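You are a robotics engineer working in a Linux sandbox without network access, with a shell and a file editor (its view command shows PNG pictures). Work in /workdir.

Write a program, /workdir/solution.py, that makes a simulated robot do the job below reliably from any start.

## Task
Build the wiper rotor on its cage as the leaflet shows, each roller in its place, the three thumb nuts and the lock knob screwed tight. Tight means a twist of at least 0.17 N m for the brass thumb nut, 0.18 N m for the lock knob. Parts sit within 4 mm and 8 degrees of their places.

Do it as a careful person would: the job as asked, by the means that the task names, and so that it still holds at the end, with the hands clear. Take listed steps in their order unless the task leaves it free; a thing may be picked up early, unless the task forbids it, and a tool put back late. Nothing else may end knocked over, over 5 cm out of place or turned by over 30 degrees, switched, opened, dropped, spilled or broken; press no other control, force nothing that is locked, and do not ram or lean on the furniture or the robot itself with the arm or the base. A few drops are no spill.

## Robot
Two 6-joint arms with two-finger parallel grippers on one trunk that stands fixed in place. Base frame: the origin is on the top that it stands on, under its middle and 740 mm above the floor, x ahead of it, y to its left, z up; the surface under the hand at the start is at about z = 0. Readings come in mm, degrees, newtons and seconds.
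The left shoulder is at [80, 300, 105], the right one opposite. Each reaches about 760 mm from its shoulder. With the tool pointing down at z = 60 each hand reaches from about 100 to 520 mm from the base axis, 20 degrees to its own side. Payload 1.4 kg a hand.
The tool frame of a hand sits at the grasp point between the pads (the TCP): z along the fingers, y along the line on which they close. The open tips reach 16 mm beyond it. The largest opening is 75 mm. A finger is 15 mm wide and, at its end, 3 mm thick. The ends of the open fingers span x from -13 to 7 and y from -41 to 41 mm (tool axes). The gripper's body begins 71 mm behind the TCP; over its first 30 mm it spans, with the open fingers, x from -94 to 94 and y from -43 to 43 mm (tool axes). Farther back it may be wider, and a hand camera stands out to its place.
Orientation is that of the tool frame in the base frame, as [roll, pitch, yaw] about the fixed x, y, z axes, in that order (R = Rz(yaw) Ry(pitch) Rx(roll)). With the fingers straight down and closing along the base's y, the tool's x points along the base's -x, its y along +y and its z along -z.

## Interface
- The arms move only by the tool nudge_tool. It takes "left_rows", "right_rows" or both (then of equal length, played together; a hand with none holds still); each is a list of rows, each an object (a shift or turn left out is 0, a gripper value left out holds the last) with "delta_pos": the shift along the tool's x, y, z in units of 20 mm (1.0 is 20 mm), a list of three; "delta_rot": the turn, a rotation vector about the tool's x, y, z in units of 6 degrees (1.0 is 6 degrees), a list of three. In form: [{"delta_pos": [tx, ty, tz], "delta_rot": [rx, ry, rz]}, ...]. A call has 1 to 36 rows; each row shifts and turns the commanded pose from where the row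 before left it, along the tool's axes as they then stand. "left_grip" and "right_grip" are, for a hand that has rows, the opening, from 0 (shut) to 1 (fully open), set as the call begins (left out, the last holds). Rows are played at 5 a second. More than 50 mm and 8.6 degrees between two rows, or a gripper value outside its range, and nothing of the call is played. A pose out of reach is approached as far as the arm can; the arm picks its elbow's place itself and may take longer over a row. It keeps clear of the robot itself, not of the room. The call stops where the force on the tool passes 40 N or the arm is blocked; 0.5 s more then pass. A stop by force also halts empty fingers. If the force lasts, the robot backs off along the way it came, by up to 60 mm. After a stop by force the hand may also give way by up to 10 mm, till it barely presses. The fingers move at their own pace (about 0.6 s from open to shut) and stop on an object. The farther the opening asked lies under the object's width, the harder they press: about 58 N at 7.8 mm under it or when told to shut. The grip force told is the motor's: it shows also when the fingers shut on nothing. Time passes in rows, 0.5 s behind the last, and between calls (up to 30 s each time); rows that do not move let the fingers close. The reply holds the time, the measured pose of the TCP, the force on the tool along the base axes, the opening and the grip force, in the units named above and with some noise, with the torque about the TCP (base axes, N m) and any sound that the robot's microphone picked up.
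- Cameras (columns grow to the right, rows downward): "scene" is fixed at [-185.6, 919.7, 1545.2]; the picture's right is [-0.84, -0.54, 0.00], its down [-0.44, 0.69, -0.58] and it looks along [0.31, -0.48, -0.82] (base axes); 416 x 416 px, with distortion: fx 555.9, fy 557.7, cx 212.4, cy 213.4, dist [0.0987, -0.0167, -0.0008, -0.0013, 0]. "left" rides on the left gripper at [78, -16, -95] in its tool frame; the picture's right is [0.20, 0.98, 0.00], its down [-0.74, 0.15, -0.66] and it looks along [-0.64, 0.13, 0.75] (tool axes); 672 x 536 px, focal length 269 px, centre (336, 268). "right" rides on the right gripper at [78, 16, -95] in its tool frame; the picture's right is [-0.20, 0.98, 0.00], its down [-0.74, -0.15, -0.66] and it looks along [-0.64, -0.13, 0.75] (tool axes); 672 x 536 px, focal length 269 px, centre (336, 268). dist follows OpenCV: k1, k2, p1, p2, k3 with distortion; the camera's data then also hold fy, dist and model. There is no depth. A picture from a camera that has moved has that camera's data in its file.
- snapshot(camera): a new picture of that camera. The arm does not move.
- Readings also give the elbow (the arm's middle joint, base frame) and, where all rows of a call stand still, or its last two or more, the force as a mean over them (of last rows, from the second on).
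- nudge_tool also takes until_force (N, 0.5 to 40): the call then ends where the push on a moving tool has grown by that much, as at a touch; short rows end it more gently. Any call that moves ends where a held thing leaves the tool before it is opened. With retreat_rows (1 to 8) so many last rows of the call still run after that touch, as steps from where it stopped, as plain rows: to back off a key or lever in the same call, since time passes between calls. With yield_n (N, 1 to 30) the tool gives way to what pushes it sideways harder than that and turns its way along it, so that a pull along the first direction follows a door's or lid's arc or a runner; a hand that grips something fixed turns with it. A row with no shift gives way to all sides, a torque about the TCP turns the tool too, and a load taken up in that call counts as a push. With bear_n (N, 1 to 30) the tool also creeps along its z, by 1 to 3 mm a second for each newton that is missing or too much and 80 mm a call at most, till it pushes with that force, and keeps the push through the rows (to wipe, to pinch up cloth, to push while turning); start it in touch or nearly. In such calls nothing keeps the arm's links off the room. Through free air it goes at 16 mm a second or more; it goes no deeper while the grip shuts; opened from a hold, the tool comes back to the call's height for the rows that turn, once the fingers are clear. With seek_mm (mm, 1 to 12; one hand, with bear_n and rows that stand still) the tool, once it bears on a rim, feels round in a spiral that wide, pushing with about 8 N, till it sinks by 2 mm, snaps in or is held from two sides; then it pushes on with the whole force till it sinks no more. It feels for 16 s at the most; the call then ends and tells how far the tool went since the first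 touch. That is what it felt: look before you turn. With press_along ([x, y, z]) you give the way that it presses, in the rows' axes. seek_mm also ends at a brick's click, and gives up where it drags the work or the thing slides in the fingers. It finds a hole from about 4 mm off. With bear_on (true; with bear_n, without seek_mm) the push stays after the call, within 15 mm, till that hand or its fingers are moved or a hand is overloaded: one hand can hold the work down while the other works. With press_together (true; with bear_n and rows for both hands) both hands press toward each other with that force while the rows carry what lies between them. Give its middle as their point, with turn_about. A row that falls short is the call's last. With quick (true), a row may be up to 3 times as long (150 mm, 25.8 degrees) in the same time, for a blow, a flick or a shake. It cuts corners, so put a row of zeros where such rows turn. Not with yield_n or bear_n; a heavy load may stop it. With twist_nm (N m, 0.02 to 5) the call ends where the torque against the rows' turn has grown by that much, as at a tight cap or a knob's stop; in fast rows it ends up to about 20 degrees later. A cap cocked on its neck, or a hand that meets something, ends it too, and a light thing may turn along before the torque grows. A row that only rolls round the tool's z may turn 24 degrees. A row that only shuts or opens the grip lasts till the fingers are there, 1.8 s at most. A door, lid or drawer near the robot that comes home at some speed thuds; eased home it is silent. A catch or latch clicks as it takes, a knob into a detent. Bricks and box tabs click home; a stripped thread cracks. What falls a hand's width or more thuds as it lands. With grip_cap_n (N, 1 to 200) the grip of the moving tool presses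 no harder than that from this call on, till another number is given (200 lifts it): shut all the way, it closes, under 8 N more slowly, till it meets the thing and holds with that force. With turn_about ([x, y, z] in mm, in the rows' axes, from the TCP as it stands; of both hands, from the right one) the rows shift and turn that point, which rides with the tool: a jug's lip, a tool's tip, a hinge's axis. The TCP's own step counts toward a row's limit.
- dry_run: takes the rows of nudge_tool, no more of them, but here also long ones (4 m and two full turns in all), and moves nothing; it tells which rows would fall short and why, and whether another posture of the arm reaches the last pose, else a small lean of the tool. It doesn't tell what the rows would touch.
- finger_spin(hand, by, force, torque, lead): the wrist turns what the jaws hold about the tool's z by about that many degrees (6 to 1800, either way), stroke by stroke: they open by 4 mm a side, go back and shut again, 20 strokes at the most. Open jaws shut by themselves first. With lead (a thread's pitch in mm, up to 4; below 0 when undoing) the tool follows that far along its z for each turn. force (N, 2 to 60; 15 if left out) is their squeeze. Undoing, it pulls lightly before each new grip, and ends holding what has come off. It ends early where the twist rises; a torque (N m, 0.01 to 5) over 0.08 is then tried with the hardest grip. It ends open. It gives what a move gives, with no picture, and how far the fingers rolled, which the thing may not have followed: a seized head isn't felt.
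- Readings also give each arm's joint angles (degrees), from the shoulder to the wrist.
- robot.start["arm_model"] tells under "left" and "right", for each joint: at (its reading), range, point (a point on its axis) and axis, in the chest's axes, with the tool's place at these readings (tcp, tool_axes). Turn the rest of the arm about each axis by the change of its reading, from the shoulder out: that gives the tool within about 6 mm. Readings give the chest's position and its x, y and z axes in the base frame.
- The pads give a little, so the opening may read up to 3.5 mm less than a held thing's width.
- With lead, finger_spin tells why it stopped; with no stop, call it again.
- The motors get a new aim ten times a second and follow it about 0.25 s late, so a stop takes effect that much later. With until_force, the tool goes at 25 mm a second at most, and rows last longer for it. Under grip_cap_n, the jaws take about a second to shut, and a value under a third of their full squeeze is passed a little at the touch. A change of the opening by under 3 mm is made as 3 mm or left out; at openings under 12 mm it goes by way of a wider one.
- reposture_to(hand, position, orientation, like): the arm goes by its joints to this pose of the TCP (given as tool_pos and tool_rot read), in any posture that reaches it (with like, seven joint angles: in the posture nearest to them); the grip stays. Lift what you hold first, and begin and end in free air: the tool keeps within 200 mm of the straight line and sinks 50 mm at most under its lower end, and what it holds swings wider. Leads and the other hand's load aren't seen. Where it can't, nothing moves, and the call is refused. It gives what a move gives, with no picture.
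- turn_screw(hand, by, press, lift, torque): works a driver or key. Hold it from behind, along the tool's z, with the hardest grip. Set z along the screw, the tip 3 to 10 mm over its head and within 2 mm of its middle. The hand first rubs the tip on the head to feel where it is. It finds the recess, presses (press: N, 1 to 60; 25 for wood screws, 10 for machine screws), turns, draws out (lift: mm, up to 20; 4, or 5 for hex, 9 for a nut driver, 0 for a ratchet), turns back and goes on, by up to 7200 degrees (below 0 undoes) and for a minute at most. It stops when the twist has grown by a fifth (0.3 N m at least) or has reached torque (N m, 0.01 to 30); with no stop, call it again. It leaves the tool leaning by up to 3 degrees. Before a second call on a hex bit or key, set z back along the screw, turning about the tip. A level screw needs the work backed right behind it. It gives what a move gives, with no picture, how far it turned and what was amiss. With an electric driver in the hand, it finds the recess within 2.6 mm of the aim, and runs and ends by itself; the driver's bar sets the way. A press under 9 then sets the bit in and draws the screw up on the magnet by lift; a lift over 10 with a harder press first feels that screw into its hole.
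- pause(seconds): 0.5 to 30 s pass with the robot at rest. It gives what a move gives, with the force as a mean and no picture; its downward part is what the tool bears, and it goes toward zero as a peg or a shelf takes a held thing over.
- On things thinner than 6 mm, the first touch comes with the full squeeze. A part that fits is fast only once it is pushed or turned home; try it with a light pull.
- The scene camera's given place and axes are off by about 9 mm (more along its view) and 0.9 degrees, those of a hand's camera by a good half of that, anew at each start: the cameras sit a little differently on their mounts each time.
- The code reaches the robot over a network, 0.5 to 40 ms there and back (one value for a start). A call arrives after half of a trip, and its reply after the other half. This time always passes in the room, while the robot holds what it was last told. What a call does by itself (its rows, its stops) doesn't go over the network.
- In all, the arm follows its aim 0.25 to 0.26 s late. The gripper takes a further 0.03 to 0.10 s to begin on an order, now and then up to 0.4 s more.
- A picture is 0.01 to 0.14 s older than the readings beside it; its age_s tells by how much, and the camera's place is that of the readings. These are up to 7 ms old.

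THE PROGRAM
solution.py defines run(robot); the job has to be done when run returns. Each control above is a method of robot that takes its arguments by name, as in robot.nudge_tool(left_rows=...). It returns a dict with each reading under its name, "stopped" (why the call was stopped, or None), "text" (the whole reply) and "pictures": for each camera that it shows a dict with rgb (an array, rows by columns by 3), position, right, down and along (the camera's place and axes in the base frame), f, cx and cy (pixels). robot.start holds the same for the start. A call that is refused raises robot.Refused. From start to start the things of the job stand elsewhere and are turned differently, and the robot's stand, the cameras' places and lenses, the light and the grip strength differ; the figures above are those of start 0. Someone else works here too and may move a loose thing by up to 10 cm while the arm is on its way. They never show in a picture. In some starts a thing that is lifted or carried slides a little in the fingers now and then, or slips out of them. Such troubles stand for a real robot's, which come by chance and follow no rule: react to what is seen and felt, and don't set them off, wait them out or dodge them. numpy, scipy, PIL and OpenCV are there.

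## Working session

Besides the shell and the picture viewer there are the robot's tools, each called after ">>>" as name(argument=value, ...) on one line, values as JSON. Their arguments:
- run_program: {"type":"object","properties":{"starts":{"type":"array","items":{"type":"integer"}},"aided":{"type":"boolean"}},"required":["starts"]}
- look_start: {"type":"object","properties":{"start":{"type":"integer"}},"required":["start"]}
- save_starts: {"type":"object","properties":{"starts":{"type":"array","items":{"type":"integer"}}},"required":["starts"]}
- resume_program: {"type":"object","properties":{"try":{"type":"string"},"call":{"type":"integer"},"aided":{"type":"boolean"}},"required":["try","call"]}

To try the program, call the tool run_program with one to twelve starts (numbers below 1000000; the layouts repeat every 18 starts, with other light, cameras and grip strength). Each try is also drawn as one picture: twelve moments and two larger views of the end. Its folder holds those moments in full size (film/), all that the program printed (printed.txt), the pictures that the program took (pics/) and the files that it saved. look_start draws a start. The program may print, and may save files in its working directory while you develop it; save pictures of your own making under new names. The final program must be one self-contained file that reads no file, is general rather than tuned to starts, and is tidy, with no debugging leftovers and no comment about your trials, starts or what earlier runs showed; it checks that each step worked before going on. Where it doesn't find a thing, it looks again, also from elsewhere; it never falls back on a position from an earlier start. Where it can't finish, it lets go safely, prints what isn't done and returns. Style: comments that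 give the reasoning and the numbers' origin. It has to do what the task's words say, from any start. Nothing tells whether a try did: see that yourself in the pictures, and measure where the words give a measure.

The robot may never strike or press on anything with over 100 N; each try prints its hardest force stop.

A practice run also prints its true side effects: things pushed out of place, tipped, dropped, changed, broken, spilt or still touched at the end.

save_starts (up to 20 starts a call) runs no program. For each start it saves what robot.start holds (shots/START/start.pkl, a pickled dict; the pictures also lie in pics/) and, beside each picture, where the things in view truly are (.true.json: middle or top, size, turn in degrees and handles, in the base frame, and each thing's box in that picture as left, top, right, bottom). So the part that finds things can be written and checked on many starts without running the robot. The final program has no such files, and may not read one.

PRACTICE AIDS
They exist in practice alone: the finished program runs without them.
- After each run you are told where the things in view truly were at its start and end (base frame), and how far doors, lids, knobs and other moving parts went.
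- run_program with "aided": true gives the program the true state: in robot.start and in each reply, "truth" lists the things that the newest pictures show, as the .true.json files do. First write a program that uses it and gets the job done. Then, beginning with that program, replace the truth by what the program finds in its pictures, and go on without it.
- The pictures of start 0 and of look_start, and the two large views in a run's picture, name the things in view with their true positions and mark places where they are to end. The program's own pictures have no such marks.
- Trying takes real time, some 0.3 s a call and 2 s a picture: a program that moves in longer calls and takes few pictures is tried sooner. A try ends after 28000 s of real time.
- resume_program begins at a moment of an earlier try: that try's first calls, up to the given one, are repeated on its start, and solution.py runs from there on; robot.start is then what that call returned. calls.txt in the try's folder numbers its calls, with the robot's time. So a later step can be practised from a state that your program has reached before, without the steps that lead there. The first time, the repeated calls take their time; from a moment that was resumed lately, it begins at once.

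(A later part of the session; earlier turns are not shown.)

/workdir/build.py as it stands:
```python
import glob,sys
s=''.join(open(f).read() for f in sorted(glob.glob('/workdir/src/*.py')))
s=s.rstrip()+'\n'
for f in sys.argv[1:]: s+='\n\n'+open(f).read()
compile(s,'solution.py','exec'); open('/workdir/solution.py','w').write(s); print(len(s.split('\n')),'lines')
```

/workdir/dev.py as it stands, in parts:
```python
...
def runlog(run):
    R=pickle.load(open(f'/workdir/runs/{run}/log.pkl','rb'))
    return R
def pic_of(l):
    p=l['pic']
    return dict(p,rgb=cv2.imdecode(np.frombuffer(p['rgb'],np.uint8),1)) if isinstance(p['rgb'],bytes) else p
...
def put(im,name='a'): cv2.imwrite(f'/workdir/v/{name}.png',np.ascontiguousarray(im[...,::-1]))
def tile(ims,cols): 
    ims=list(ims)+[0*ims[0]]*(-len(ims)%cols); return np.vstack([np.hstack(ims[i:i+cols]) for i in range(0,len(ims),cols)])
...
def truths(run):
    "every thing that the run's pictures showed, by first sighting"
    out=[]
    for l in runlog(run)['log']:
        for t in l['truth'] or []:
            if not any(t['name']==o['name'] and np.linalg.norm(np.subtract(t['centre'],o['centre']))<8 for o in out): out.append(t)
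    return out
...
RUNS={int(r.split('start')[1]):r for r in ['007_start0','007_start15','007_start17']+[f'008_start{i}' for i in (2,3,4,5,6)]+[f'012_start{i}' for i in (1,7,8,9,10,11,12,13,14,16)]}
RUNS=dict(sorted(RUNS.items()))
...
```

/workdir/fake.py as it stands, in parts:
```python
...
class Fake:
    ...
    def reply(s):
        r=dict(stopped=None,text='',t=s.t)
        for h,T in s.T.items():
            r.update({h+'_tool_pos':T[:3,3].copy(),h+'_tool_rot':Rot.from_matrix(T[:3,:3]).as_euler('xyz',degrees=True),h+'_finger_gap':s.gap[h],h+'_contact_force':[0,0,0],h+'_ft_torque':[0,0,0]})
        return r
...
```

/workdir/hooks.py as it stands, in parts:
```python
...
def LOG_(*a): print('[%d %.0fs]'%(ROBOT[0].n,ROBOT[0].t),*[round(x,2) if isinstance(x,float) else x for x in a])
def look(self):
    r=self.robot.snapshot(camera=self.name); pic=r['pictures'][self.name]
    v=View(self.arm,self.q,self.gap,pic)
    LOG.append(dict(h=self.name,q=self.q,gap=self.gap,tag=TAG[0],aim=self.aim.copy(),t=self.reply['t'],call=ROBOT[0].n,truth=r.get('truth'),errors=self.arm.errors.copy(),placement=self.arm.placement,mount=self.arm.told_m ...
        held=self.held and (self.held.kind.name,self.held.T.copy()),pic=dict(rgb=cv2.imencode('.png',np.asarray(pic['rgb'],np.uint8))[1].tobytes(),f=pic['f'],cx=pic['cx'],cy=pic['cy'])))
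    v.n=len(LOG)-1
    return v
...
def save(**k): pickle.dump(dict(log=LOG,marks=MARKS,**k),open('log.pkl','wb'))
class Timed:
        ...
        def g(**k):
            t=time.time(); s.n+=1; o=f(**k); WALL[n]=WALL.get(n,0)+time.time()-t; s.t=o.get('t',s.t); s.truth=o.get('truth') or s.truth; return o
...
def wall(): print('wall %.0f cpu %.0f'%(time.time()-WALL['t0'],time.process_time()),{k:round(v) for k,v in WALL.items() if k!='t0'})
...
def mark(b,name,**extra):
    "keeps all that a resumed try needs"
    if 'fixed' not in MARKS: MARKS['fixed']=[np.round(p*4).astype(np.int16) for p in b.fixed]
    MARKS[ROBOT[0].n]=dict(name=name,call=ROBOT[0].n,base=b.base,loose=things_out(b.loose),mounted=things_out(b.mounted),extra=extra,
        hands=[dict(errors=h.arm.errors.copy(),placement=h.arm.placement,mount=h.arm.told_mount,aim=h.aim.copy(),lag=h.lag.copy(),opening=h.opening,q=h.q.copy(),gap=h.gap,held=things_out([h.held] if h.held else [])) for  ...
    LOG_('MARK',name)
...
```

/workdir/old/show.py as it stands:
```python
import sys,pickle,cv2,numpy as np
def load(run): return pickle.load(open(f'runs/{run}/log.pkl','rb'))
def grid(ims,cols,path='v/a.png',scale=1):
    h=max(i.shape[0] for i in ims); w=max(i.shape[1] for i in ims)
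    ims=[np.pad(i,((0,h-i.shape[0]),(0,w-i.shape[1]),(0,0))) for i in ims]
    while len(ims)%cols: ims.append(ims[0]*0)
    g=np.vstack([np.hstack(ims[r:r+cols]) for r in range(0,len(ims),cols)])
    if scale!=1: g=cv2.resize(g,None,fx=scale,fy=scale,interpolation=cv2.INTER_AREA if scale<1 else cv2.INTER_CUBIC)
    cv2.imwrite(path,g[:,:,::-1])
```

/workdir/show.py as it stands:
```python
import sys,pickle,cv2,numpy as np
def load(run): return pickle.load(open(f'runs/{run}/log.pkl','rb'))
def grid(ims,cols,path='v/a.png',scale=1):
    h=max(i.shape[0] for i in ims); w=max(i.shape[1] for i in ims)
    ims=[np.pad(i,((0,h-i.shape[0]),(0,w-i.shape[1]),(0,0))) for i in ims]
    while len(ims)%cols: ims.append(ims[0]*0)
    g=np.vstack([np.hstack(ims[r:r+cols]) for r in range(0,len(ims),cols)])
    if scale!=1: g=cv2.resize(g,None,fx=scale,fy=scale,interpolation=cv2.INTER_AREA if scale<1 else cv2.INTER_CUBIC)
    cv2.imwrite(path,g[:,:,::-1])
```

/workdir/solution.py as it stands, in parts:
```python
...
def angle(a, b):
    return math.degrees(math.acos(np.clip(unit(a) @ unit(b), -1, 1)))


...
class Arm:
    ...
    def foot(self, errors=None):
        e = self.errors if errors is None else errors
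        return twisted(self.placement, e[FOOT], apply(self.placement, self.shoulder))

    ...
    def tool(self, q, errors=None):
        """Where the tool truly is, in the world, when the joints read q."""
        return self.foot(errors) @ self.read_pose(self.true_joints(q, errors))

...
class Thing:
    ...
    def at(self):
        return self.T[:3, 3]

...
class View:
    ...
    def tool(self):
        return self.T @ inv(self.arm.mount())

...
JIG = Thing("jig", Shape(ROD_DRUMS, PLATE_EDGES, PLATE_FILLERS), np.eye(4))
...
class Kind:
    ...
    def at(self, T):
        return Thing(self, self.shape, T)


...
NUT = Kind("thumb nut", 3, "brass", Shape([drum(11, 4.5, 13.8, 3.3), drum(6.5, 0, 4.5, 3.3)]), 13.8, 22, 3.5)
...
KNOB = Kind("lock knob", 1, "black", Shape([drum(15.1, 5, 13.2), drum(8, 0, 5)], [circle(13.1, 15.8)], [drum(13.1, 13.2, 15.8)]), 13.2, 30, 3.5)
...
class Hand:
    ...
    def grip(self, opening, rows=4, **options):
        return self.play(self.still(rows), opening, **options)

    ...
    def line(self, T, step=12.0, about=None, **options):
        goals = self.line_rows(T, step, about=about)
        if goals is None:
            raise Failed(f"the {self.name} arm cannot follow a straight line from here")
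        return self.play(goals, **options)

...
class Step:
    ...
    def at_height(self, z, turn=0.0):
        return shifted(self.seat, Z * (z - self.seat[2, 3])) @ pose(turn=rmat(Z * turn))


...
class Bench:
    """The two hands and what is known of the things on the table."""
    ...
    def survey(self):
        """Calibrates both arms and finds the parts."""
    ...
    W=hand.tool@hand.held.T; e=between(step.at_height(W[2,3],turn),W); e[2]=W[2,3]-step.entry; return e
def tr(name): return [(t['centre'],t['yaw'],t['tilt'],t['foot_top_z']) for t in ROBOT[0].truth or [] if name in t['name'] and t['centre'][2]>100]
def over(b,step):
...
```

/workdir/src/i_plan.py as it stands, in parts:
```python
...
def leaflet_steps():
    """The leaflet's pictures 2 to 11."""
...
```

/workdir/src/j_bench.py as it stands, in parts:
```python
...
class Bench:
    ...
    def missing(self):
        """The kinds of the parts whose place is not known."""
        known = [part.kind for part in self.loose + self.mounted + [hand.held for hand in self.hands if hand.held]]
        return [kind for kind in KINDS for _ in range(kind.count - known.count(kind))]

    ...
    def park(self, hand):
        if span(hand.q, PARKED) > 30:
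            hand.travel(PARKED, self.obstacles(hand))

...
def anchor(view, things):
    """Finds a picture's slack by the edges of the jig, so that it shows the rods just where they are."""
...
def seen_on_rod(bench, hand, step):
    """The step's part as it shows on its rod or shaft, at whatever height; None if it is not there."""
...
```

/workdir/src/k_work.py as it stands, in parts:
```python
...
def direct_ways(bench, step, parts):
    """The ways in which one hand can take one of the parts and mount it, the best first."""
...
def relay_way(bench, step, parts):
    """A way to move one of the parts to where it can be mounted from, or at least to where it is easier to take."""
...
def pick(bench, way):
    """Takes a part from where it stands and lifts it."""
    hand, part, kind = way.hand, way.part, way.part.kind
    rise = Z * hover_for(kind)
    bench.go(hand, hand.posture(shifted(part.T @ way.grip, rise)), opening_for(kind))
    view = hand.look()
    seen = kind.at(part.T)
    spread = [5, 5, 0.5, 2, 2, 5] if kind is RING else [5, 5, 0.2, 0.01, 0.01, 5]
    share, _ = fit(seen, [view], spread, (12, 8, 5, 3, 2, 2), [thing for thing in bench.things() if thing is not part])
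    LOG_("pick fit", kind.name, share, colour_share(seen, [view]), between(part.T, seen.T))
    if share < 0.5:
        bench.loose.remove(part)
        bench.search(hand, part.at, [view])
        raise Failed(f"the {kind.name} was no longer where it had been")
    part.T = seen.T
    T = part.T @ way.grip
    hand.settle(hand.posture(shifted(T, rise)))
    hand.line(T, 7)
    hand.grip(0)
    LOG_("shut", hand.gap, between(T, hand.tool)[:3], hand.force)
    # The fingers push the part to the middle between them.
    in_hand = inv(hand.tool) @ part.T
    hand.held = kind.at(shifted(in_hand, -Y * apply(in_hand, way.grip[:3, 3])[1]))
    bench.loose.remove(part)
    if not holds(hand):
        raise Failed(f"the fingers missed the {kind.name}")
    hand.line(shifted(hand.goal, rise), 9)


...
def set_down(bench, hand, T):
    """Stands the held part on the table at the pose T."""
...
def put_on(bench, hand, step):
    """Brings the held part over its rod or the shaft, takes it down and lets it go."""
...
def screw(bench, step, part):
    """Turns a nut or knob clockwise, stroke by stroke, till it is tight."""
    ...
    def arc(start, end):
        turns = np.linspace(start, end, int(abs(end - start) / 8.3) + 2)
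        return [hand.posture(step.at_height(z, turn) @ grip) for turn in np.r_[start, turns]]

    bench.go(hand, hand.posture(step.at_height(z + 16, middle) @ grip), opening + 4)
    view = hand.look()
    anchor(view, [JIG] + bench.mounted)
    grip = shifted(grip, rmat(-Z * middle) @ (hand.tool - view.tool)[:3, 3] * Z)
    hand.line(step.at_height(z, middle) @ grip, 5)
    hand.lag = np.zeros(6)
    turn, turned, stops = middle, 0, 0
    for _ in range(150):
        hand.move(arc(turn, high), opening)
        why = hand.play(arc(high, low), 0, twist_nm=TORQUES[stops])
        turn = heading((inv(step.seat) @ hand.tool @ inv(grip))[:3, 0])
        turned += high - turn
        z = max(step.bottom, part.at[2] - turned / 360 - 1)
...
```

```bash
cd /workdir && cat dev.py fake.py && cat v/p1.txt | cut -c1-600; ls runs shots start0/pics; ls v | head -50
```

```text
# loads the program's sources into the caller's namespace, with helpers for offline work
import glob,pickle,sys,os,time
for _f in sorted(glob.glob('/workdir/src/*.py')): exec(compile(open(_f).read(),_f,'exec'))
from show import load,grid
from scipy.spatial.transform import Rotation as Rot
np.set_printoptions(precision=2,suppress=True,linewidth=220)
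def read_T(r,h): return pose(r[h+'_tool_pos'],Rot.from_euler('xyz',r[h+'_tool_rot'],degrees=True).as_matrix())
def cam_T(pic): return pose(pic['position'],np.array([pic['right'],pic['down'],pic['along']]).T)
def old_views(run,h,tags):
    L=[l for l in load(run) if l['cam']==h]
    A=Arm(1 if h=='left' else -1,inv(read_T(L[0]['r'],h))@cam_T(L[0]['pic']))
    return A,{t:[View(A,A.read_joints(read_T(l['r'],h)),l['r'][h+'_finger_gap'],l['pic']) for l in L if l['tag']==t] for t in tags}
def paint(view,things,k=2,masked=True,gamma=.8,mask=False):
    im=cv2.resize((255*(view.rgb/255)**gamma).astype(np.uint8),None,fx=k,fy=k,interpolation=cv2.INTER_CUBIC)
    if mask:
        cs=cv2.findContours(cv2.resize(view.open,None,fx=k,fy=k),cv2.RETR_LIST,cv2.CHAIN_APPROX_NONE)[0]; cv2.drawContours(im,cs,-1,(0,255,255),1)
    for t in things:
        for p in Match(view,t,2,things,masked).pixels: cv2.circle(im,tuple(np.round((p+.5)*k-.5).astype(int).tolist()),1,(255,0,255),-1)
    return im
def runlog(run):
    R=pickle.load(open(f'/workdir/runs/{run}/log.pkl','rb'))
    return R
def pic_of(l):
    p=l['pic']
    return dict(p,rgb=cv2.imdecode(np.frombuffer(p['rgb'],np.uint8),1)) if isinstance(p['rgb'],bytes) else p
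def view_of(l):
    A=Arm(1 if l['h']=='left' else -1,l['mount']); A.errors,A.placement=l['errors'].copy(),l['placement']
    return View(A,l['q'],l['gap'],pic_of(l))
def kind_named(n): return [k for k in KINDS if k.name==n][0]
def LOG_(*a): print(*a)
def put(im,name='a'): cv2.imwrite(f'/workdir/v/{name}.png',np.ascontiguousarray(im[...,::-1]))
def tile(ims,cols): 
    ims=list(ims)+[0*ims[0]]*(-len(ims)%cols); return np.vstack([np.hstack(ims[i:i+cols]) for i in range(0,len(ims),cols)])
def embed_marks(*pairs):
    out=[]
    for run,call in pairs:
        M=runlog(run)['marks']; out.append(dict(M[call],fixed=M['fixed']))
    embed(out)
def replay(run,tags=None,fresh=False):
    "views of a run, per hand, with arms as last logged (or uncalibrated)"
    L=runlog(run)['log']; arms={}; V={'left':[],'right':[]}
    for l in L:
        A=arms[l['h']]=Arm(1 if l['h']=='left' else -1,l['mount'])
        if not fresh: A.errors,A.placement=l['errors'].copy(),l['placement']
    for n,l in enumerate(L):
        if tags is None or l['tag'] in tags:
            v=View(arms[l['h']],l['q'],l['gap'],pic_of(l)); v.n=n; v.tag=l['tag']; v.truth=l['truth']; V[l['h']].append(v)
    return arms,V
def calibrated(run):
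    f=f'/workdir/v/cal_{run}.pkl'; A,V=replay(run,('round',),fresh=True)
    if os.path.exists(f):
        for h,(e,p,sl) in pickle.load(open(f,'rb')).items():
            A[h].errors,A[h].placement=e,p
            for v,s in zip(V[h],sl): v.update(s)
        return A,V
    for h in V:
        place_arm(A[h],V[h]); calibrate_on_edges(A[h],V[h],[],PLATE,[],(6,5,4,3)); calibrate_on_edges(A[h],V[h],[v for v in V[h] if v.gap>70],JIG,[],(4,3,3,2,2))
    pickle.dump({h:(A[h].errors,A[h].placement,[v.slack for v in V[h]]) for h in V},open(f,'wb'))
    return A,V
def truths(run):
    "every thing that the run's pictures showed, by first sighting"
    out=[]
    for l in runlog(run)['log']:
        for t in l['truth'] or []:
            if not any(t['name']==o['name'] and np.linalg.norm(np.subtract(t['centre'],o['centre']))<8 for o in out): out.append(t)
    return out
def embed(obj,path='/workdir/state.py'):
    import base64,zlib
    open(path,'w').write('import base64,zlib,pickle\nSTATE=pickle.loads(zlib.decompress(base64.b64decode("%s")))\n'%base64.b64encode(zlib.compress(pickle.dumps(obj))).decode())
def fit_model(fn,p,spread,T,views,free=(3,3,.2,.2,.2,5),reaches=(6,5,4,3,3,2,2,2)):
    "fits a parametric shape and its pose to several views"
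    names=list(p); x=np.array([p[k] for k in names],float); x0=x.copy(); sp=np.array([spread.get(k,2) for k in names]); T0=T
    mk=lambda x: fn(**dict(zip(names,x)))
    for reach in reaches:
        n=len(x); E=Equations(n+6+6*len(views)); E.expect(np.arange(n),x0-x,sp); E.expect(n+np.arange(6),between(T,T0),free)
        th=Thing('x',mk(x),T); alt=[mk(x+1e-4*e) for e in np.eye(n)]; ag=[]
        for i,v in enumerate(views):
            si=n+6+6*i+np.arange(6); E.expect(si,-v.slack,SLACK*1.5)
            m=Match(v,th,reach); eye=apply(inv(T),v.eye); o=th.shape.outline(eye)[:,:3]
            if not len(m.points): continue
            k=cKDTree(apply(T,o)).query(m.points)[1]
            J=np.array([((((a.outline(eye)[:,:3]-o)[k]/1e-4)@T[:3,:3].T)*m.gradient).sum(1) if len(a.outline(eye))==len(o) else 0*k for a in alt]).T
            E.add(np.r_[np.arange(n+6),si],np.c_[J,m.rows(T[:3,3]),-m.rows(v.eye)],m.offset,m.weights()*4); ag.append(round(m.agreement()/len(m.points),2))
        s=E.solve(); x=x+s[:n]; T=twisted(T,s[n:n+6])
        for i,v in enumerate(views): v.update(v.slack+s[n+6+6*i:n+12+6*i])
    print({k:round(float(a),2) for k,a in zip(names,x)},'at',T[:3,3],rvec(T),ag)
    return Thing('x',mk(x),T)
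def crop(view,things,c,size,out=400,dots=True,gamma=.7,masked=True):
    p,d=view.project(np.asarray(c,float)); r=view.f*size/d; k=out/(2*r)
    M=np.array([[k,0,out/2-k*p[0]],[0,k,out/2-k*p[1]]])
    im=cv2.warpAffine((255*(view.rgb/255)**gamma).astype(np.uint8),M,(out,out),flags=cv2.INTER_CUBIC)
    for t in things if dots else []:
        for q in Match(view,t,2,things,masked).pixels: cv2.circle(im,tuple(np.round((q-p)*k+out/2).astype(int).tolist()),1,(255,0,255),-1)
    return im
RUNS={int(r.split('start')[1]):r for r in ['007_start0','007_start15','007_start17']+[f'008_start{i}' for i in (2,3,4,5,6)]+[f'012_start{i}' for i in (1,7,8,9,10,11,12,13,14,16)]}
RUNS=dict(sorted(RUNS.items()))
def kind_of(name): return [k for k in KINDS if k.name in name][0] if any(k.name in name for k in KINDS) else None
def world_truth(run,A):
    "true parts in the world frame, by the mean of both arms' idea of the base"
    out=[]
    for t in truths(run):
        k=kind_of(t['name'])
        if k: out.append((k,apply(base_of(A),t['centre'])*[1,1,0],t))
    return out
def base_of(A):
    l,r=[apply(A[h].foot(),A[h].shoulder) for h in ('left','right')]; R=rmat(Z*(heading(l-r)-90))
    return pose((l+r)/2*[1,1,0]-R@[60,0,0],R)
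def found_parts(s): return [[k for k in KINDS if k.name==n][0].at(T) for n,T in pickle.load(open(f'/workdir/v/parts{s}.pkl','rb'))]
def mosaic(views,low,high,z=10,cell=1.):
    P=Patch.__new__(Patch); P.CELL=cell; P.__init__(low,high); acc=0; n=0
    for v in views:
        m=P.from_above(v,v.open,z)[...,None]*1./(np.sqrt((P.x-v.eye[0])**2+(P.y-v.eye[1])**2+v.eye[2]**2)[...,None]/300)**8
        acc=acc+m*np.dstack([P.from_above(v,np.ascontiguousarray(v.rgb[...,c]*MAT_COLOUR[c]/v.mat[c]),z) for c in range(3)]); n=n+m
    return np.clip(acc/(n+1e-9),0,255).astype(np.uint8)[::-1,::-1].copy()
class H:
    def __init__(s,name,arm): s.name=name; s.arm=arm; s.q=PARKED.copy(); s.gap=75
def crop2(view,part,hiders,c,size,out=330,masked=True,extra=()):
    im=crop(view,[],c,size,out); p,d=view.project(np.asarray(c,float)); k=out/(2*view.f*size/d)
    for t,col in [(part,(255,0,255))]+[(e,(0,255,255)) for e in extra]:
        m=Match(view,t,2,hiders,masked)
        for q,o,s in zip(m.pixels,m.offset,m.strength): cv2.circle(im,tuple(np.round((q-p)*k+out/2).astype(int).tolist()),1,col if abs(o)<1 and s>.3 else (255,255,0),-1)
    return im
def regauge(R,call,step,size=32):
    "replays the gauge that ended with this call"
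    L=[l for l in R['log'] if l['call'] in (call-1,call)]
    if not L[0]['held']: L=L[1:]
    V=[view_of(l) for l in L]; held=kind_named(L[0]['held'][0]).at(L[0]['held'][1]); peg=peg_for(step)
    M=R['marks'][max(k for k in R['marks'] if k!='fixed' and k<=call)]; around=[JIG]+[kind_named(n).at(T) for n,T in M['mounted']]
    sh=gauge(V,held,peg,around); part=held.kind.at(V[0].arm.tool(V[0].q)@held.T)
    print(call,np.array(sh),part.at-peg.at,rvec(part.T@inv(step.seat))[:2],[v.slack for v in V])
    hid=around+[part,Gripper(V[0].tool,V[0].gap)]
    return [crop2(v,part,hid,part.at+Z*min(8,part.kind.height/2-6),size,masked=i>0,extra=[peg]) for i,v in enumerate(V)]
class FH(Hand):
    def __init__(s,name,arm,q=PARKED): s.name=name; s.arm=arm; s.q=q.copy(); s.aim=q.copy(); s.lag=np.zeros(6); s.gap=s.opening=75; s.held=None; s.rows=0; s.refused=[]
    def play(s,goals,opening=None,**k):
        s.q=goals[-1].copy(); s.aim=s.q+s.lag; s.rows+=len(goals)
        if opening is not None: s.gap=s.opening=opening
def bench_at(R,call=None):
    M=R['marks']; S=M[call or min(k for k in M if k!='fixed')]; b=Bench.__new__(Bench); b.hands=[]
    for n,d in zip(('left','right'),S['hands']):
        A=Arm(1 if n=='left' else -1,d['mount']); A.errors,A.placement=d['errors'],d['placement']; h=FH(n,A,d['q']); h.gap=d['gap']; h.opening=d['opening']; b.hands.append(h)
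        h.held=kind_named(d['held'][0][0]).at(d['held'][0][1]) if d['held'] else None
    b.base=S['base']; b.fixed=[p/4 for p in M['fixed']]; b.loose,b.mounted=[[kind_named(n).at(T) for n,T in S[k]] for k in ('loose','mounted')]
    return b
# a kinematic stand-in for the robot that checks the rows' limits; pictures are replayed or blank
class Fake:
    def __init__(s,start):
        s.start=start; s.T={h:read_T(start,h) for h in ('left','right')}; s.gap={'left':75.,'right':75.}; s.t=0; s.n=0
    def reply(s):
        r=dict(stopped=None,text='',t=s.t)
        for h,T in s.T.items():
            r.update({h+'_tool_pos':T[:3,3].copy(),h+'_tool_rot':Rot.from_matrix(T[:3,:3]).as_euler('xyz',degrees=True),h+'_finger_gap':s.gap[h],h+'_contact_force':[0,0,0],h+'_ft_torque':[0,0,0]})
        return r
    def nudge_tool(s,**k):
        s.n+=1
        for h in s.T:
            rows=k.get(h+'_rows',[]); assert len(rows)<=36
            for r in rows:
                p,w=np.array(r['delta_pos'])*20,np.array(r['delta_rot'])*6; assert np.linalg.norm(p)<=50 and np.linalg.norm(w)<=8.6,(p,w)
                s.T[h]=s.T[h]@pose(p,rmat(w)); s.t+=.2
            if h+'_grip' in k: s.gap[h]=75*k[h+'_grip']
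        s.t+=.5
        return s.reply()
    def snapshot(s,camera): return s.start
0 r-0 r0 r0 l2 r0 r2 r-6 l4 r1 r-0 r3 r-1 l-1 r5 r2 (r20:48) r2 (l55:136) <<the thumb nut on the yellow rod: no hand can get at a thumb nut>> (r42:148) r1 r-2 r0 (r55:128) 72s 1178
1 l0 l0 l0 l3 l2 l2 r-9 l1 l4 l4 l2 [relay long roller r-10 [463.  17.]->[150.  40.]] <<the long roller in layer 4 of the green rod: there is no free way for the right arm>> l3 r3 l-1 (r55:40) r-1 (l42:140) r3 (r42:136) r-3 l-1 l-3 (l55:124) 71s 1258
2 r1 r0 r0 r3 r3 r3 r0 r3 r-5 r4 r-3 r3 r-5 r6 r1 (r20:64) r1 (l55:112) r-3 (r42:132) r2 r-0 r0 (r55:124) 63s 1042
3 l1 l-0 l0 l3 l1 l2 l-9 l0 l3 l4 l-0 l-1 l3 r-1 l-1 (r55:40) l-0 (l42:132) r1 (r42:136) l-0 l-2 l-1 (l55:120) 53s 1132
4 l-1 r-0 r0 r2 r3 r-1 r-5 r4 r-1 l-2 l4 l-2 l-0 r3 r3 (l55:36) l4 (l55:136) l-6 <<the thumb nut on the yellow rod: there is no free way for the left arm>> (r42:140) r0 r-3 r-0 (r55:128) 49s 1041
5 l0 l1 l1 l3 l2 l3 l-6 l4 l4 l3 l2 l2 l3 l2 l1 (l20:44) l-7 (l42:136) r-1 (r55:132) l-0 [relay hex coupling r2 [120. 154.]->[250. -40.]] l0 l0 (l55:120) 51s 1126
6 r0 r1 r-1 r1 r2 r1 r-1 l4 r-0 r2 r-3 r1 l-1 r3 r2 (l55:40) r1 (l42:132) r1 (r42:136) r-3 r-1 r-4 (r55:120) 66s 1186
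7 r0 r1 r1 r2 r1 r3 r-8 r3 r0 r5 l2 r2 r-1 r1 r1 (r16:72) r0 (l55:136) r-0 (r42:140) r3 r2 r0 (r55:124) 59s 1122
8 l0 l0 l-0 l2 l-1 l2 l-7 r0 r-6 l1 <<the medium roller in layer 4 of the red rod: no hand can get at a medium roller>> l1 r-7 r5 l0 (r55:48) r2 (l42:136) r3 (r42:140) r1 r1 l-0 (r55:124) 70s 1229
runs:
002_start0
003_start0
004_start0
004_start1
004_start2
004_start3
005_start0
005_start1
005_start2
006_start0
007_start0
007_start15
007_start17
008_start1
008_start2
008_start3
008_start4
008_start5
008_start6
008_start7
008_start8
009_start0
010_start0
011_start0
012_start1
012_start10
012_start11
012_start12
012_start13
012_start14
012_start16
012_start7
012_start8
012_start9
013_start0
013_start15
013_start3
014_start0
015_start0
016_start0
017_start0

shots:
0
1
10
11
12
13
14
15
16
17
2
3
4
5
6
7
8
9

start0/pics:
000_left.json
000_left.png
000_right.json
000_right.png
000_scene.json
000_scene.png
000_left.png
000_right.png
000_scene.png
003_left.png
005_left.png
008_left.png
010_left.png
012_left.png
014_left.png
017_left.png
020_right.png
022_right.png
025_right.png
027_right.png
D.pkl
a.png
b.png
c.png
c0left.pkl
c0right.pkl
c1left.pkl
c1right.pkl
c2left.pkl
c2right.pkl
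cal0left.pkl
cal0right.pkl
cal1left.pkl
cal1right.pkl
cal2left.pkl
cal2right.pkl
cal_007_start0.pkl
cal_007_start15.pkl
cal_007_start17.pkl
cal_008_start2.pkl
cal_008_start3.pkl
cal_008_start4.pkl
cal_008_start5.pkl
cal_008_start6.pkl
cal_012_start1.pkl
cal_012_start10.pkl
cal_012_start11.pkl
cal_012_start12.pkl
cal_012_start13.pkl
cal_012_start14.pkl
cal_012_start16.pkl
cal_012_start7.pkl
cal_012_start8.pkl
cal_012_start9.pkl
cal_013_start0.pkl
cal_013_start3.pkl
```

View /workdir/start0/pics/000_scene.png

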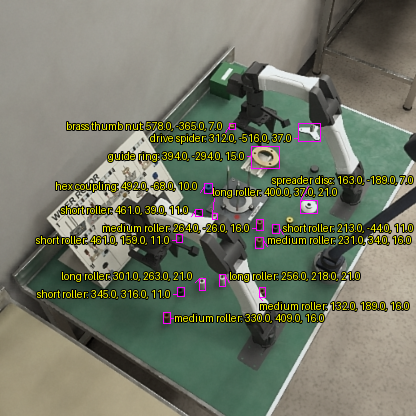

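```bash
cd /workdir && ls v | tail -n +51 | tr '\n' ' '; ls shots/1 shots/1/pics; python3 -c "
import json
d=json.load(open('shots/1/pics/000_scene.true.json'))
print(json.dumps(d)[:1500])"; grep -il leaflet -r shots/*/pics/*.json | head -3
```

```text
fixed0.pkl fixed1.pkl fixed10.pkl fixed11.pkl fixed12.pkl fixed13.pkl fixed14.pkl fixed15.pkl fixed16.pkl fixed17.pkl fixed2.pkl fixed3.pkl fixed4.pkl fixed5.pkl fixed6.pkl fixed7.pkl fixed8.pkl fixed9.pkl l11.png l13.png l17.png l4.png l6.png l8.png m0.png m1.png m10.png m11.png m12.png m13.png m14.png m15.png m16.png m17.png m2.png m3.png m4.png m5.png m6.png m7.png m8.png m9.png o0 o1 o1.txt o2 o2.txt p1.txt parts0.pkl parts1.pkl parts10.pkl parts11.pkl parts12.pkl parts13.pkl parts14.pkl parts15.pkl parts16.pkl parts17.pkl parts2.pkl parts3.pkl parts4.pkl parts5.pkl parts6.pkl parts7.pkl parts8.pkl parts9.pkl poses0left.pkl poses0right.pkl poses1left.pkl poses1right.pkl poses2left.pkl poses2right.pkl shots/1:
pics
start.pkl

shots/1/pics:
000_left.json
000_left.png
000_left.true.json
000_right.json
000_right.png
000_right.true.json
000_scene.json
000_scene.png
000_scene.true.json
{"time_s": 0.0, "things": [{"name": "short roller", "centre": [317.0, 381.0, 11.0], "size": [20.0, 20.0, 22.0], "yaw": 141.0, "tilt": 0, "foot_top_z": [0.0, 22.0], "box": [182, 309, 190, 322]}, {"name": "medium roller", "centre": [160.0, 389.0, 16.0], "size": [20.0, 20.0, 32.0], "yaw": -125.0, "tilt": 0, "foot_top_z": [0.0, 32.0], "box": [241, 342, 251, 358]}, {"name": "short roller", "centre": [295.0, 257.0, 11.0], "size": [20.0, 20.0, 22.0], "yaw": -47.0, "tilt": 0, "foot_top_z": [0.0, 22.0], "box": [217, 273, 225, 285]}, {"name": "long roller", "centre": [419.0, 225.0, 21.0], "size": [20.0, 20.0, 42.0], "yaw": -121.0, "tilt": 0, "foot_top_z":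 [0.0, 42.0], "box": [179, 239, 188, 254]}, {"name": "medium roller", "centre": [272.0, -73.0, 16.0], "size": [20.0, 20.0, 32.0], "yaw": 115.0, "tilt": 0, "foot_top_z": [0.0, 32.0], "box": [285, 183, 293, 197]}, {"name": "guide ring", "centre": [421.0, -162.0, 16.0], "size": [100.0, 100.0, 8.0], "yaw": -78.0, "tilt": 0, "foot_top_z": [12.0, 20.0], "box": [238, 137, 272, 164]}, {"name": "medium roller", "centre": [439.0, 354.0, 16.0], "size": [20.0, 20.0, 32.0], "yaw": 84.0, "tilt": 0, "foot_top_z": [0.0, 32.0], "box": [143, 275, 152, 290]}, {"name": "long roller", "centre": [461.0, 212.0, 21.0], "size": [20.0, 20.0, 42.0], "yaw": 9.0, "tilt": 0, "foot_top_z": [0.0, 42.0], "box": [169, 231, 177, 243]}, {"name": "short roller", "centre": [206.0, 10.0, 11.0], "size": [20.0, 20.0, 22.0], "yaw": -97.0, "tilt": 0, "foot_top_z": [0.0, 22.0], 
```

```bash
cd /workdir && export OMP_NUM_THREADS=1 && cat > t1.py <<'E'
exec(open('dev.py').read())
for s in (0,1,5):
    print(s,sorted(set(t['name'] for t in truths(RUNS[s]))))
    print([t for t in truths(RUNS[s]) if 'leaf' in t['name'] or 'instr' in t['name']])
E
python3 t1.py; ls runs/012_start1 runs/012_start1/* | head -60; ls runs/002_start0/pics | head
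```

```text
0 ['brass thumb nut', 'drive spider', 'guide ring', 'hex coupling', 'long roller', 'medium roller', 'short roller', 'spreader disc']
[]
1 ['brass thumb nut', 'drive spider', 'guide ring', 'hex coupling', 'long roller', 'medium roller', 'short roller', 'spreader disc']
[]
5 ['brass thumb nut', 'drive spider', 'guide ring', 'hex coupling', 'long roller', 'medium roller', 'short roller', 'spreader disc']
[]
runs/012_start1/calls.txt
runs/012_start1/film.png
runs/012_start1/log.pkl
runs/012_start1/printed.txt
runs/012_start1/solution.py

runs/012_start1:
calls.txt
film
film.png
log.pkl
pics
printed.txt
solution.py

runs/012_start1/film:
00_0s.png
01_14s.png
02_26s.png
03_39s.png
04_58s.png
05_72s.png
06_88s.png
07_103s.png
08_116s.png
09_136s.png
10_156s.png
11_177s.png

runs/012_start1/pics:
000_left.json
000_left.png
000_right.json
000_right.png
000_scene.json
000_scene.png
009_left.json
009_left.png
011_left.json
011_left.png
014_left.json
014_left.png
016_left.json
016_left.png
019_left.json
019_left.png
021_left.json
021_left.png
024_left.json
024_left.png
027_left.json
027_left.png
029_left.json
029_left.png
032_left.json
032_left.png
035_left.json
035_left.png
037_left.json
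037_left.png
000_left.json
000_left.png
000_right.json
000_right.png
000_scene.json
000_scene.png
002_left.json
002_left.png
004_left.json
004_left.png
```

View /workdir/v/l11.png

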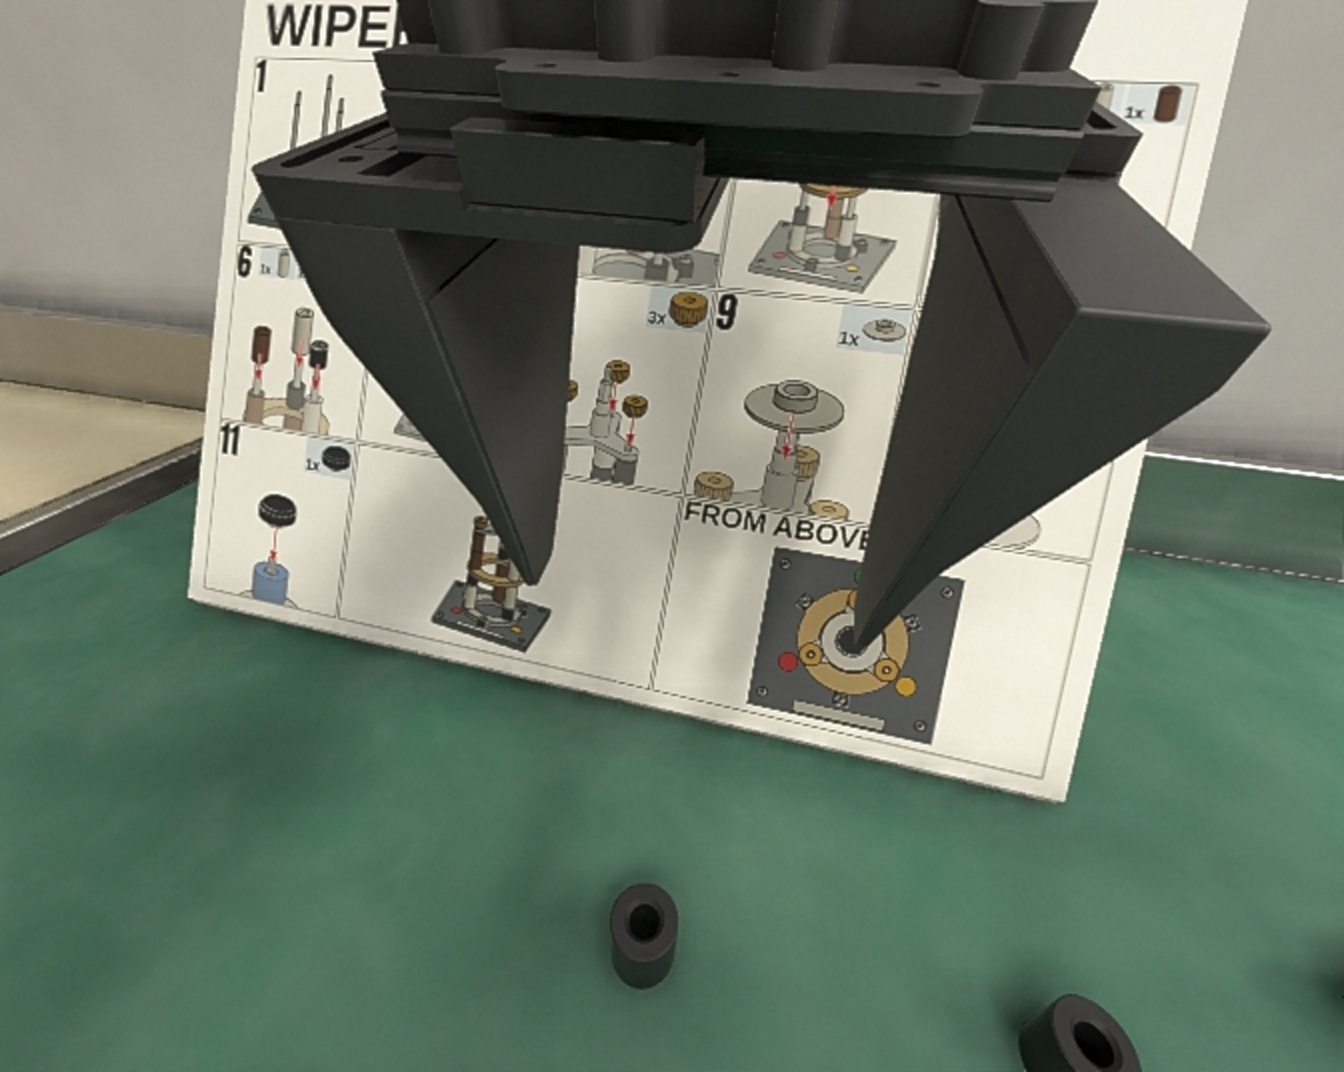

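```bash
cd /workdir && export OMP_NUM_THREADS=1 && cat > t1.py <<'E'
exec(open('dev.py').read())
ims=[]
for s in (1,4,7,9,12,14):
    L=runlog(RUNS[s])['log']; best=[]
    for l in L:
        rgb=pic_of(l)['rgb']; g=rgb.astype(int)
        m=((g.min(2)>130)&(g.max(2)-g.min(2)<40)).astype(np.uint8)
        e=cv2.Canny(rgb,60,120)>0
        m=cv2.morphologyEx(m,cv2.MORPH_CLOSE,np.ones((9,9)))
        n,lab,st,_=cv2.connectedComponentsWithStats(m)
        if n>1:
            sc=[(e&(lab==i)).sum() for i in range(1,n)]; i=int(np.argmax(sc))+1
            best.append((max(sc),len(best),rgb,st[i]))
    sc,_,rgb,st=max(best,key=lambda b:b[0]); x,y,w,h,_=st
    c=rgb[y:y+h,x:x+w]; k=min(660/w,500/h); c=cv2.resize(c,None,fx=k,fy=k,interpolation=cv2.INTER_CUBIC)
    o=np.zeros((500,660,3),np.uint8); o[:c.shape[0],:c.shape[1]]=c[:500,:660]; ims.append(o)
put(tile(ims,3))
E
python3 t1.py
```

```text
(no output)
```

View /workdir/v/a.png

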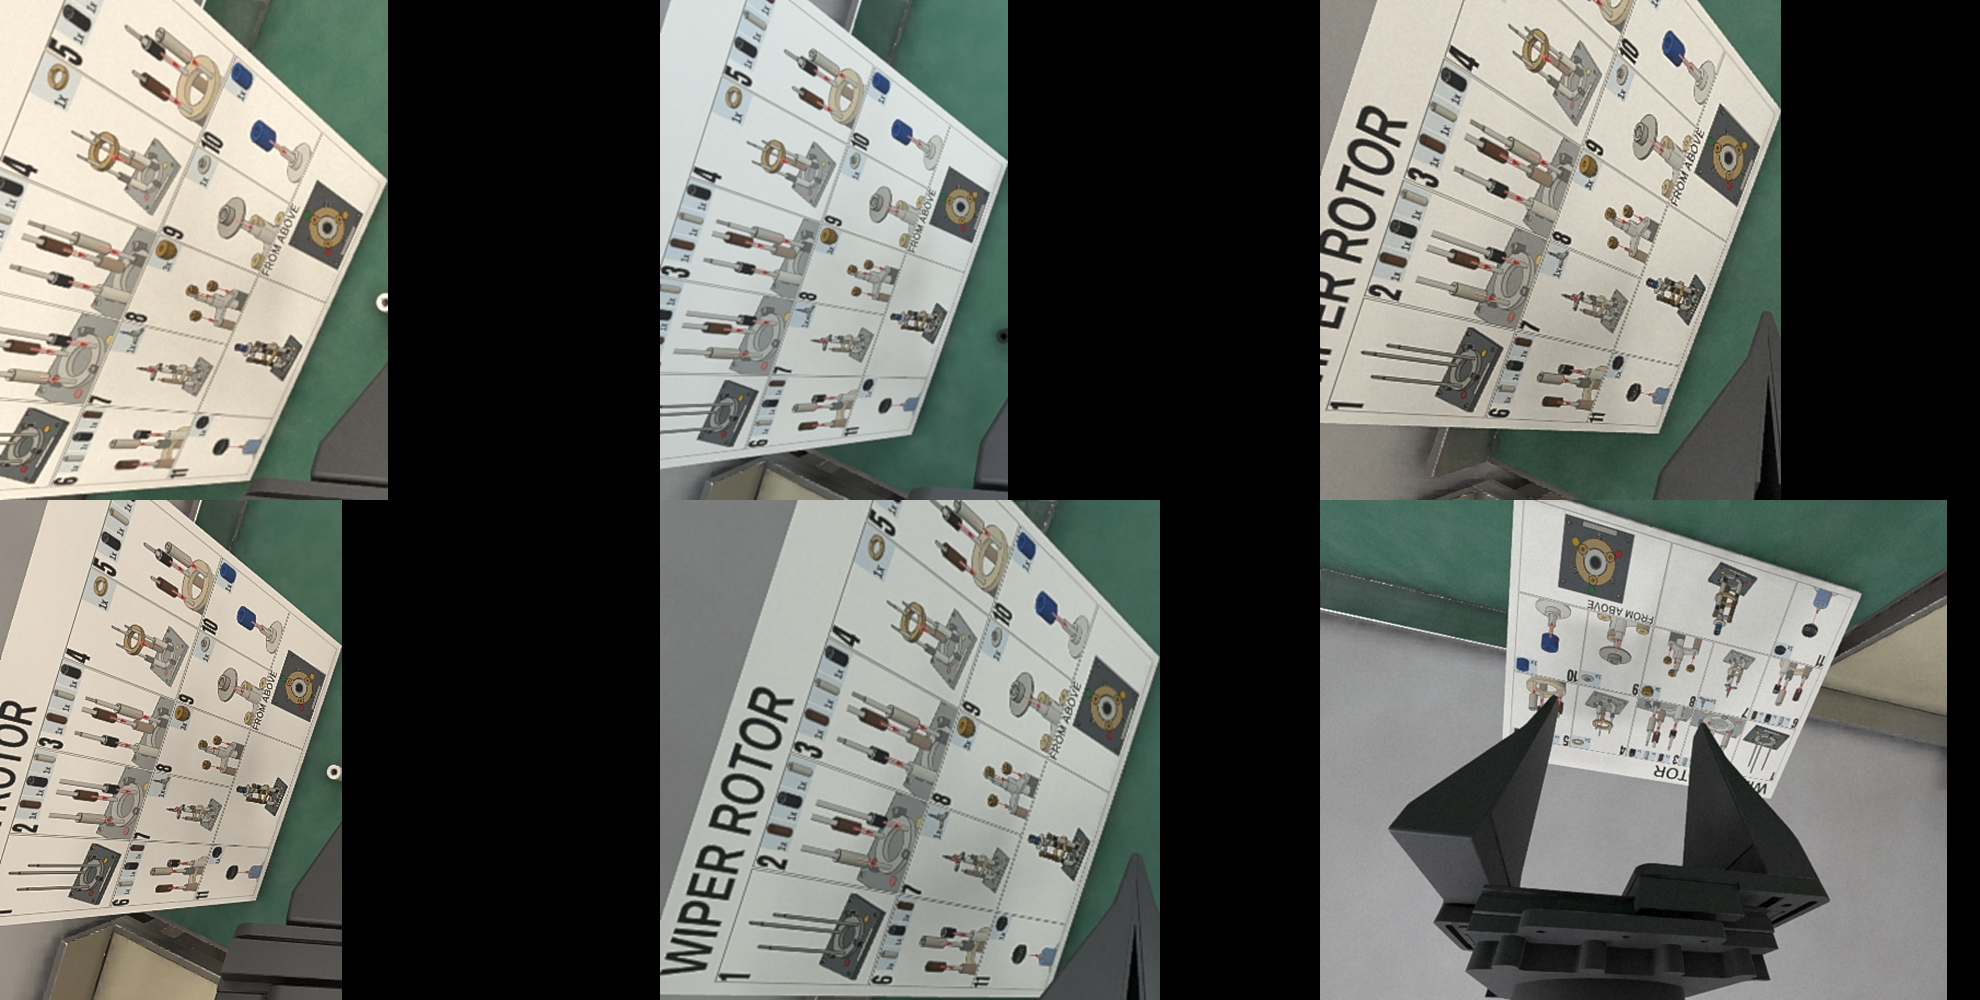

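```bash
cd /workdir && python3 - <<'E'
s=open('src/k_work.py').read()
old=s[s.index("    view = hand.look()\n    anchor(view, [JIG] + bench.mounted)\n    grip = shifted"):s.index("    hand.line(step.at_height(z, middle) @ grip, 5)")]
s=s.replace(old,"")
open('src/k_work.py','w').write(s)
E
cat > exp.py <<'E'
TORQUES=[0.3,0.3,0.3,0.3,0.5,0.5,0.8,1.2]
def STROKE_(hand,step,why,deg,turned,z):
    lever=(hand.tool[:3,3]-step.seat[:3,3])/1000; R=hand.arm.foot()[:3,:3]
    tz=(R@hand.torque+np.cross(lever,R@hand.force))[2]
    LOG_('stroke',round(deg),round(turned),z,'gap',hand.gap,'tz',tz,hand.torque,hand.force,'STOP' if why else '')
    if why:
        print('     ',why[:150],'|',re.findall('.*(?:sound|microphone|heard).*',hand.reply['text']))
        hand.look(); print('     ',tr(step.kind.name))
def run(robot):
    robot=Timed(robot); b=Bench(robot)
    try:
        TAG[0]='round'; b.survey(); mark(b,'survey'); LOG_('missing',[k.name for k in b.missing()])
        for step in leaflet_steps():
            TAG[0]=step.name; LOG_('STEP',step.name)
            for k in range(5):
                try:
                    parts=[p for p in b.loose if p.kind is step.kind]; ways=direct_ways(b,step,parts)
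                    if not ways:
                        w=relay_way(b,step,parts); LOG_('relay',w.hand.name,w.rating); pick(b,w); set_down(b,w.hand,w.spot); continue
                    w=ways[0]; LOG_('way',w.hand.name,w.rating,angle(w.grip[:3,2],-Z)); pick(b,w); put_on(b,w.hand,step)
                    part=seen_on_rod(b,w.hand,step); print('   ',tr(step.kind.name))
                    if part is None: part=step.kind.at(step.at_height(step.rest)); print('NOT SEEN')
                    b.mounted.append(part); mark(b,step.name)
                    if step.kind in (NUT,KNOB): screw(b,step,part); mark(b,'screwed')
                    break
                except Failed as e:
                    LOG_('FAILED',e)
                    if any(h.held for h in b.hands): [h.look() for h in b.hands]; return
            else: return
        for h in b.hands: b.park(h)
    except Failed as e: LOG_('FAILED',e)
    finally: save(); wall(); print('-'*2300)
E
sed -i "s/and t\['centre'\]\[2\]>100\]/and t['foot_top_z'][0]>16]/" hooks.py; python3 build.py hooks.py exp.py; python3 -m pyflakes solution.py 2>/dev/null | head
```

```text
1888 lines
```

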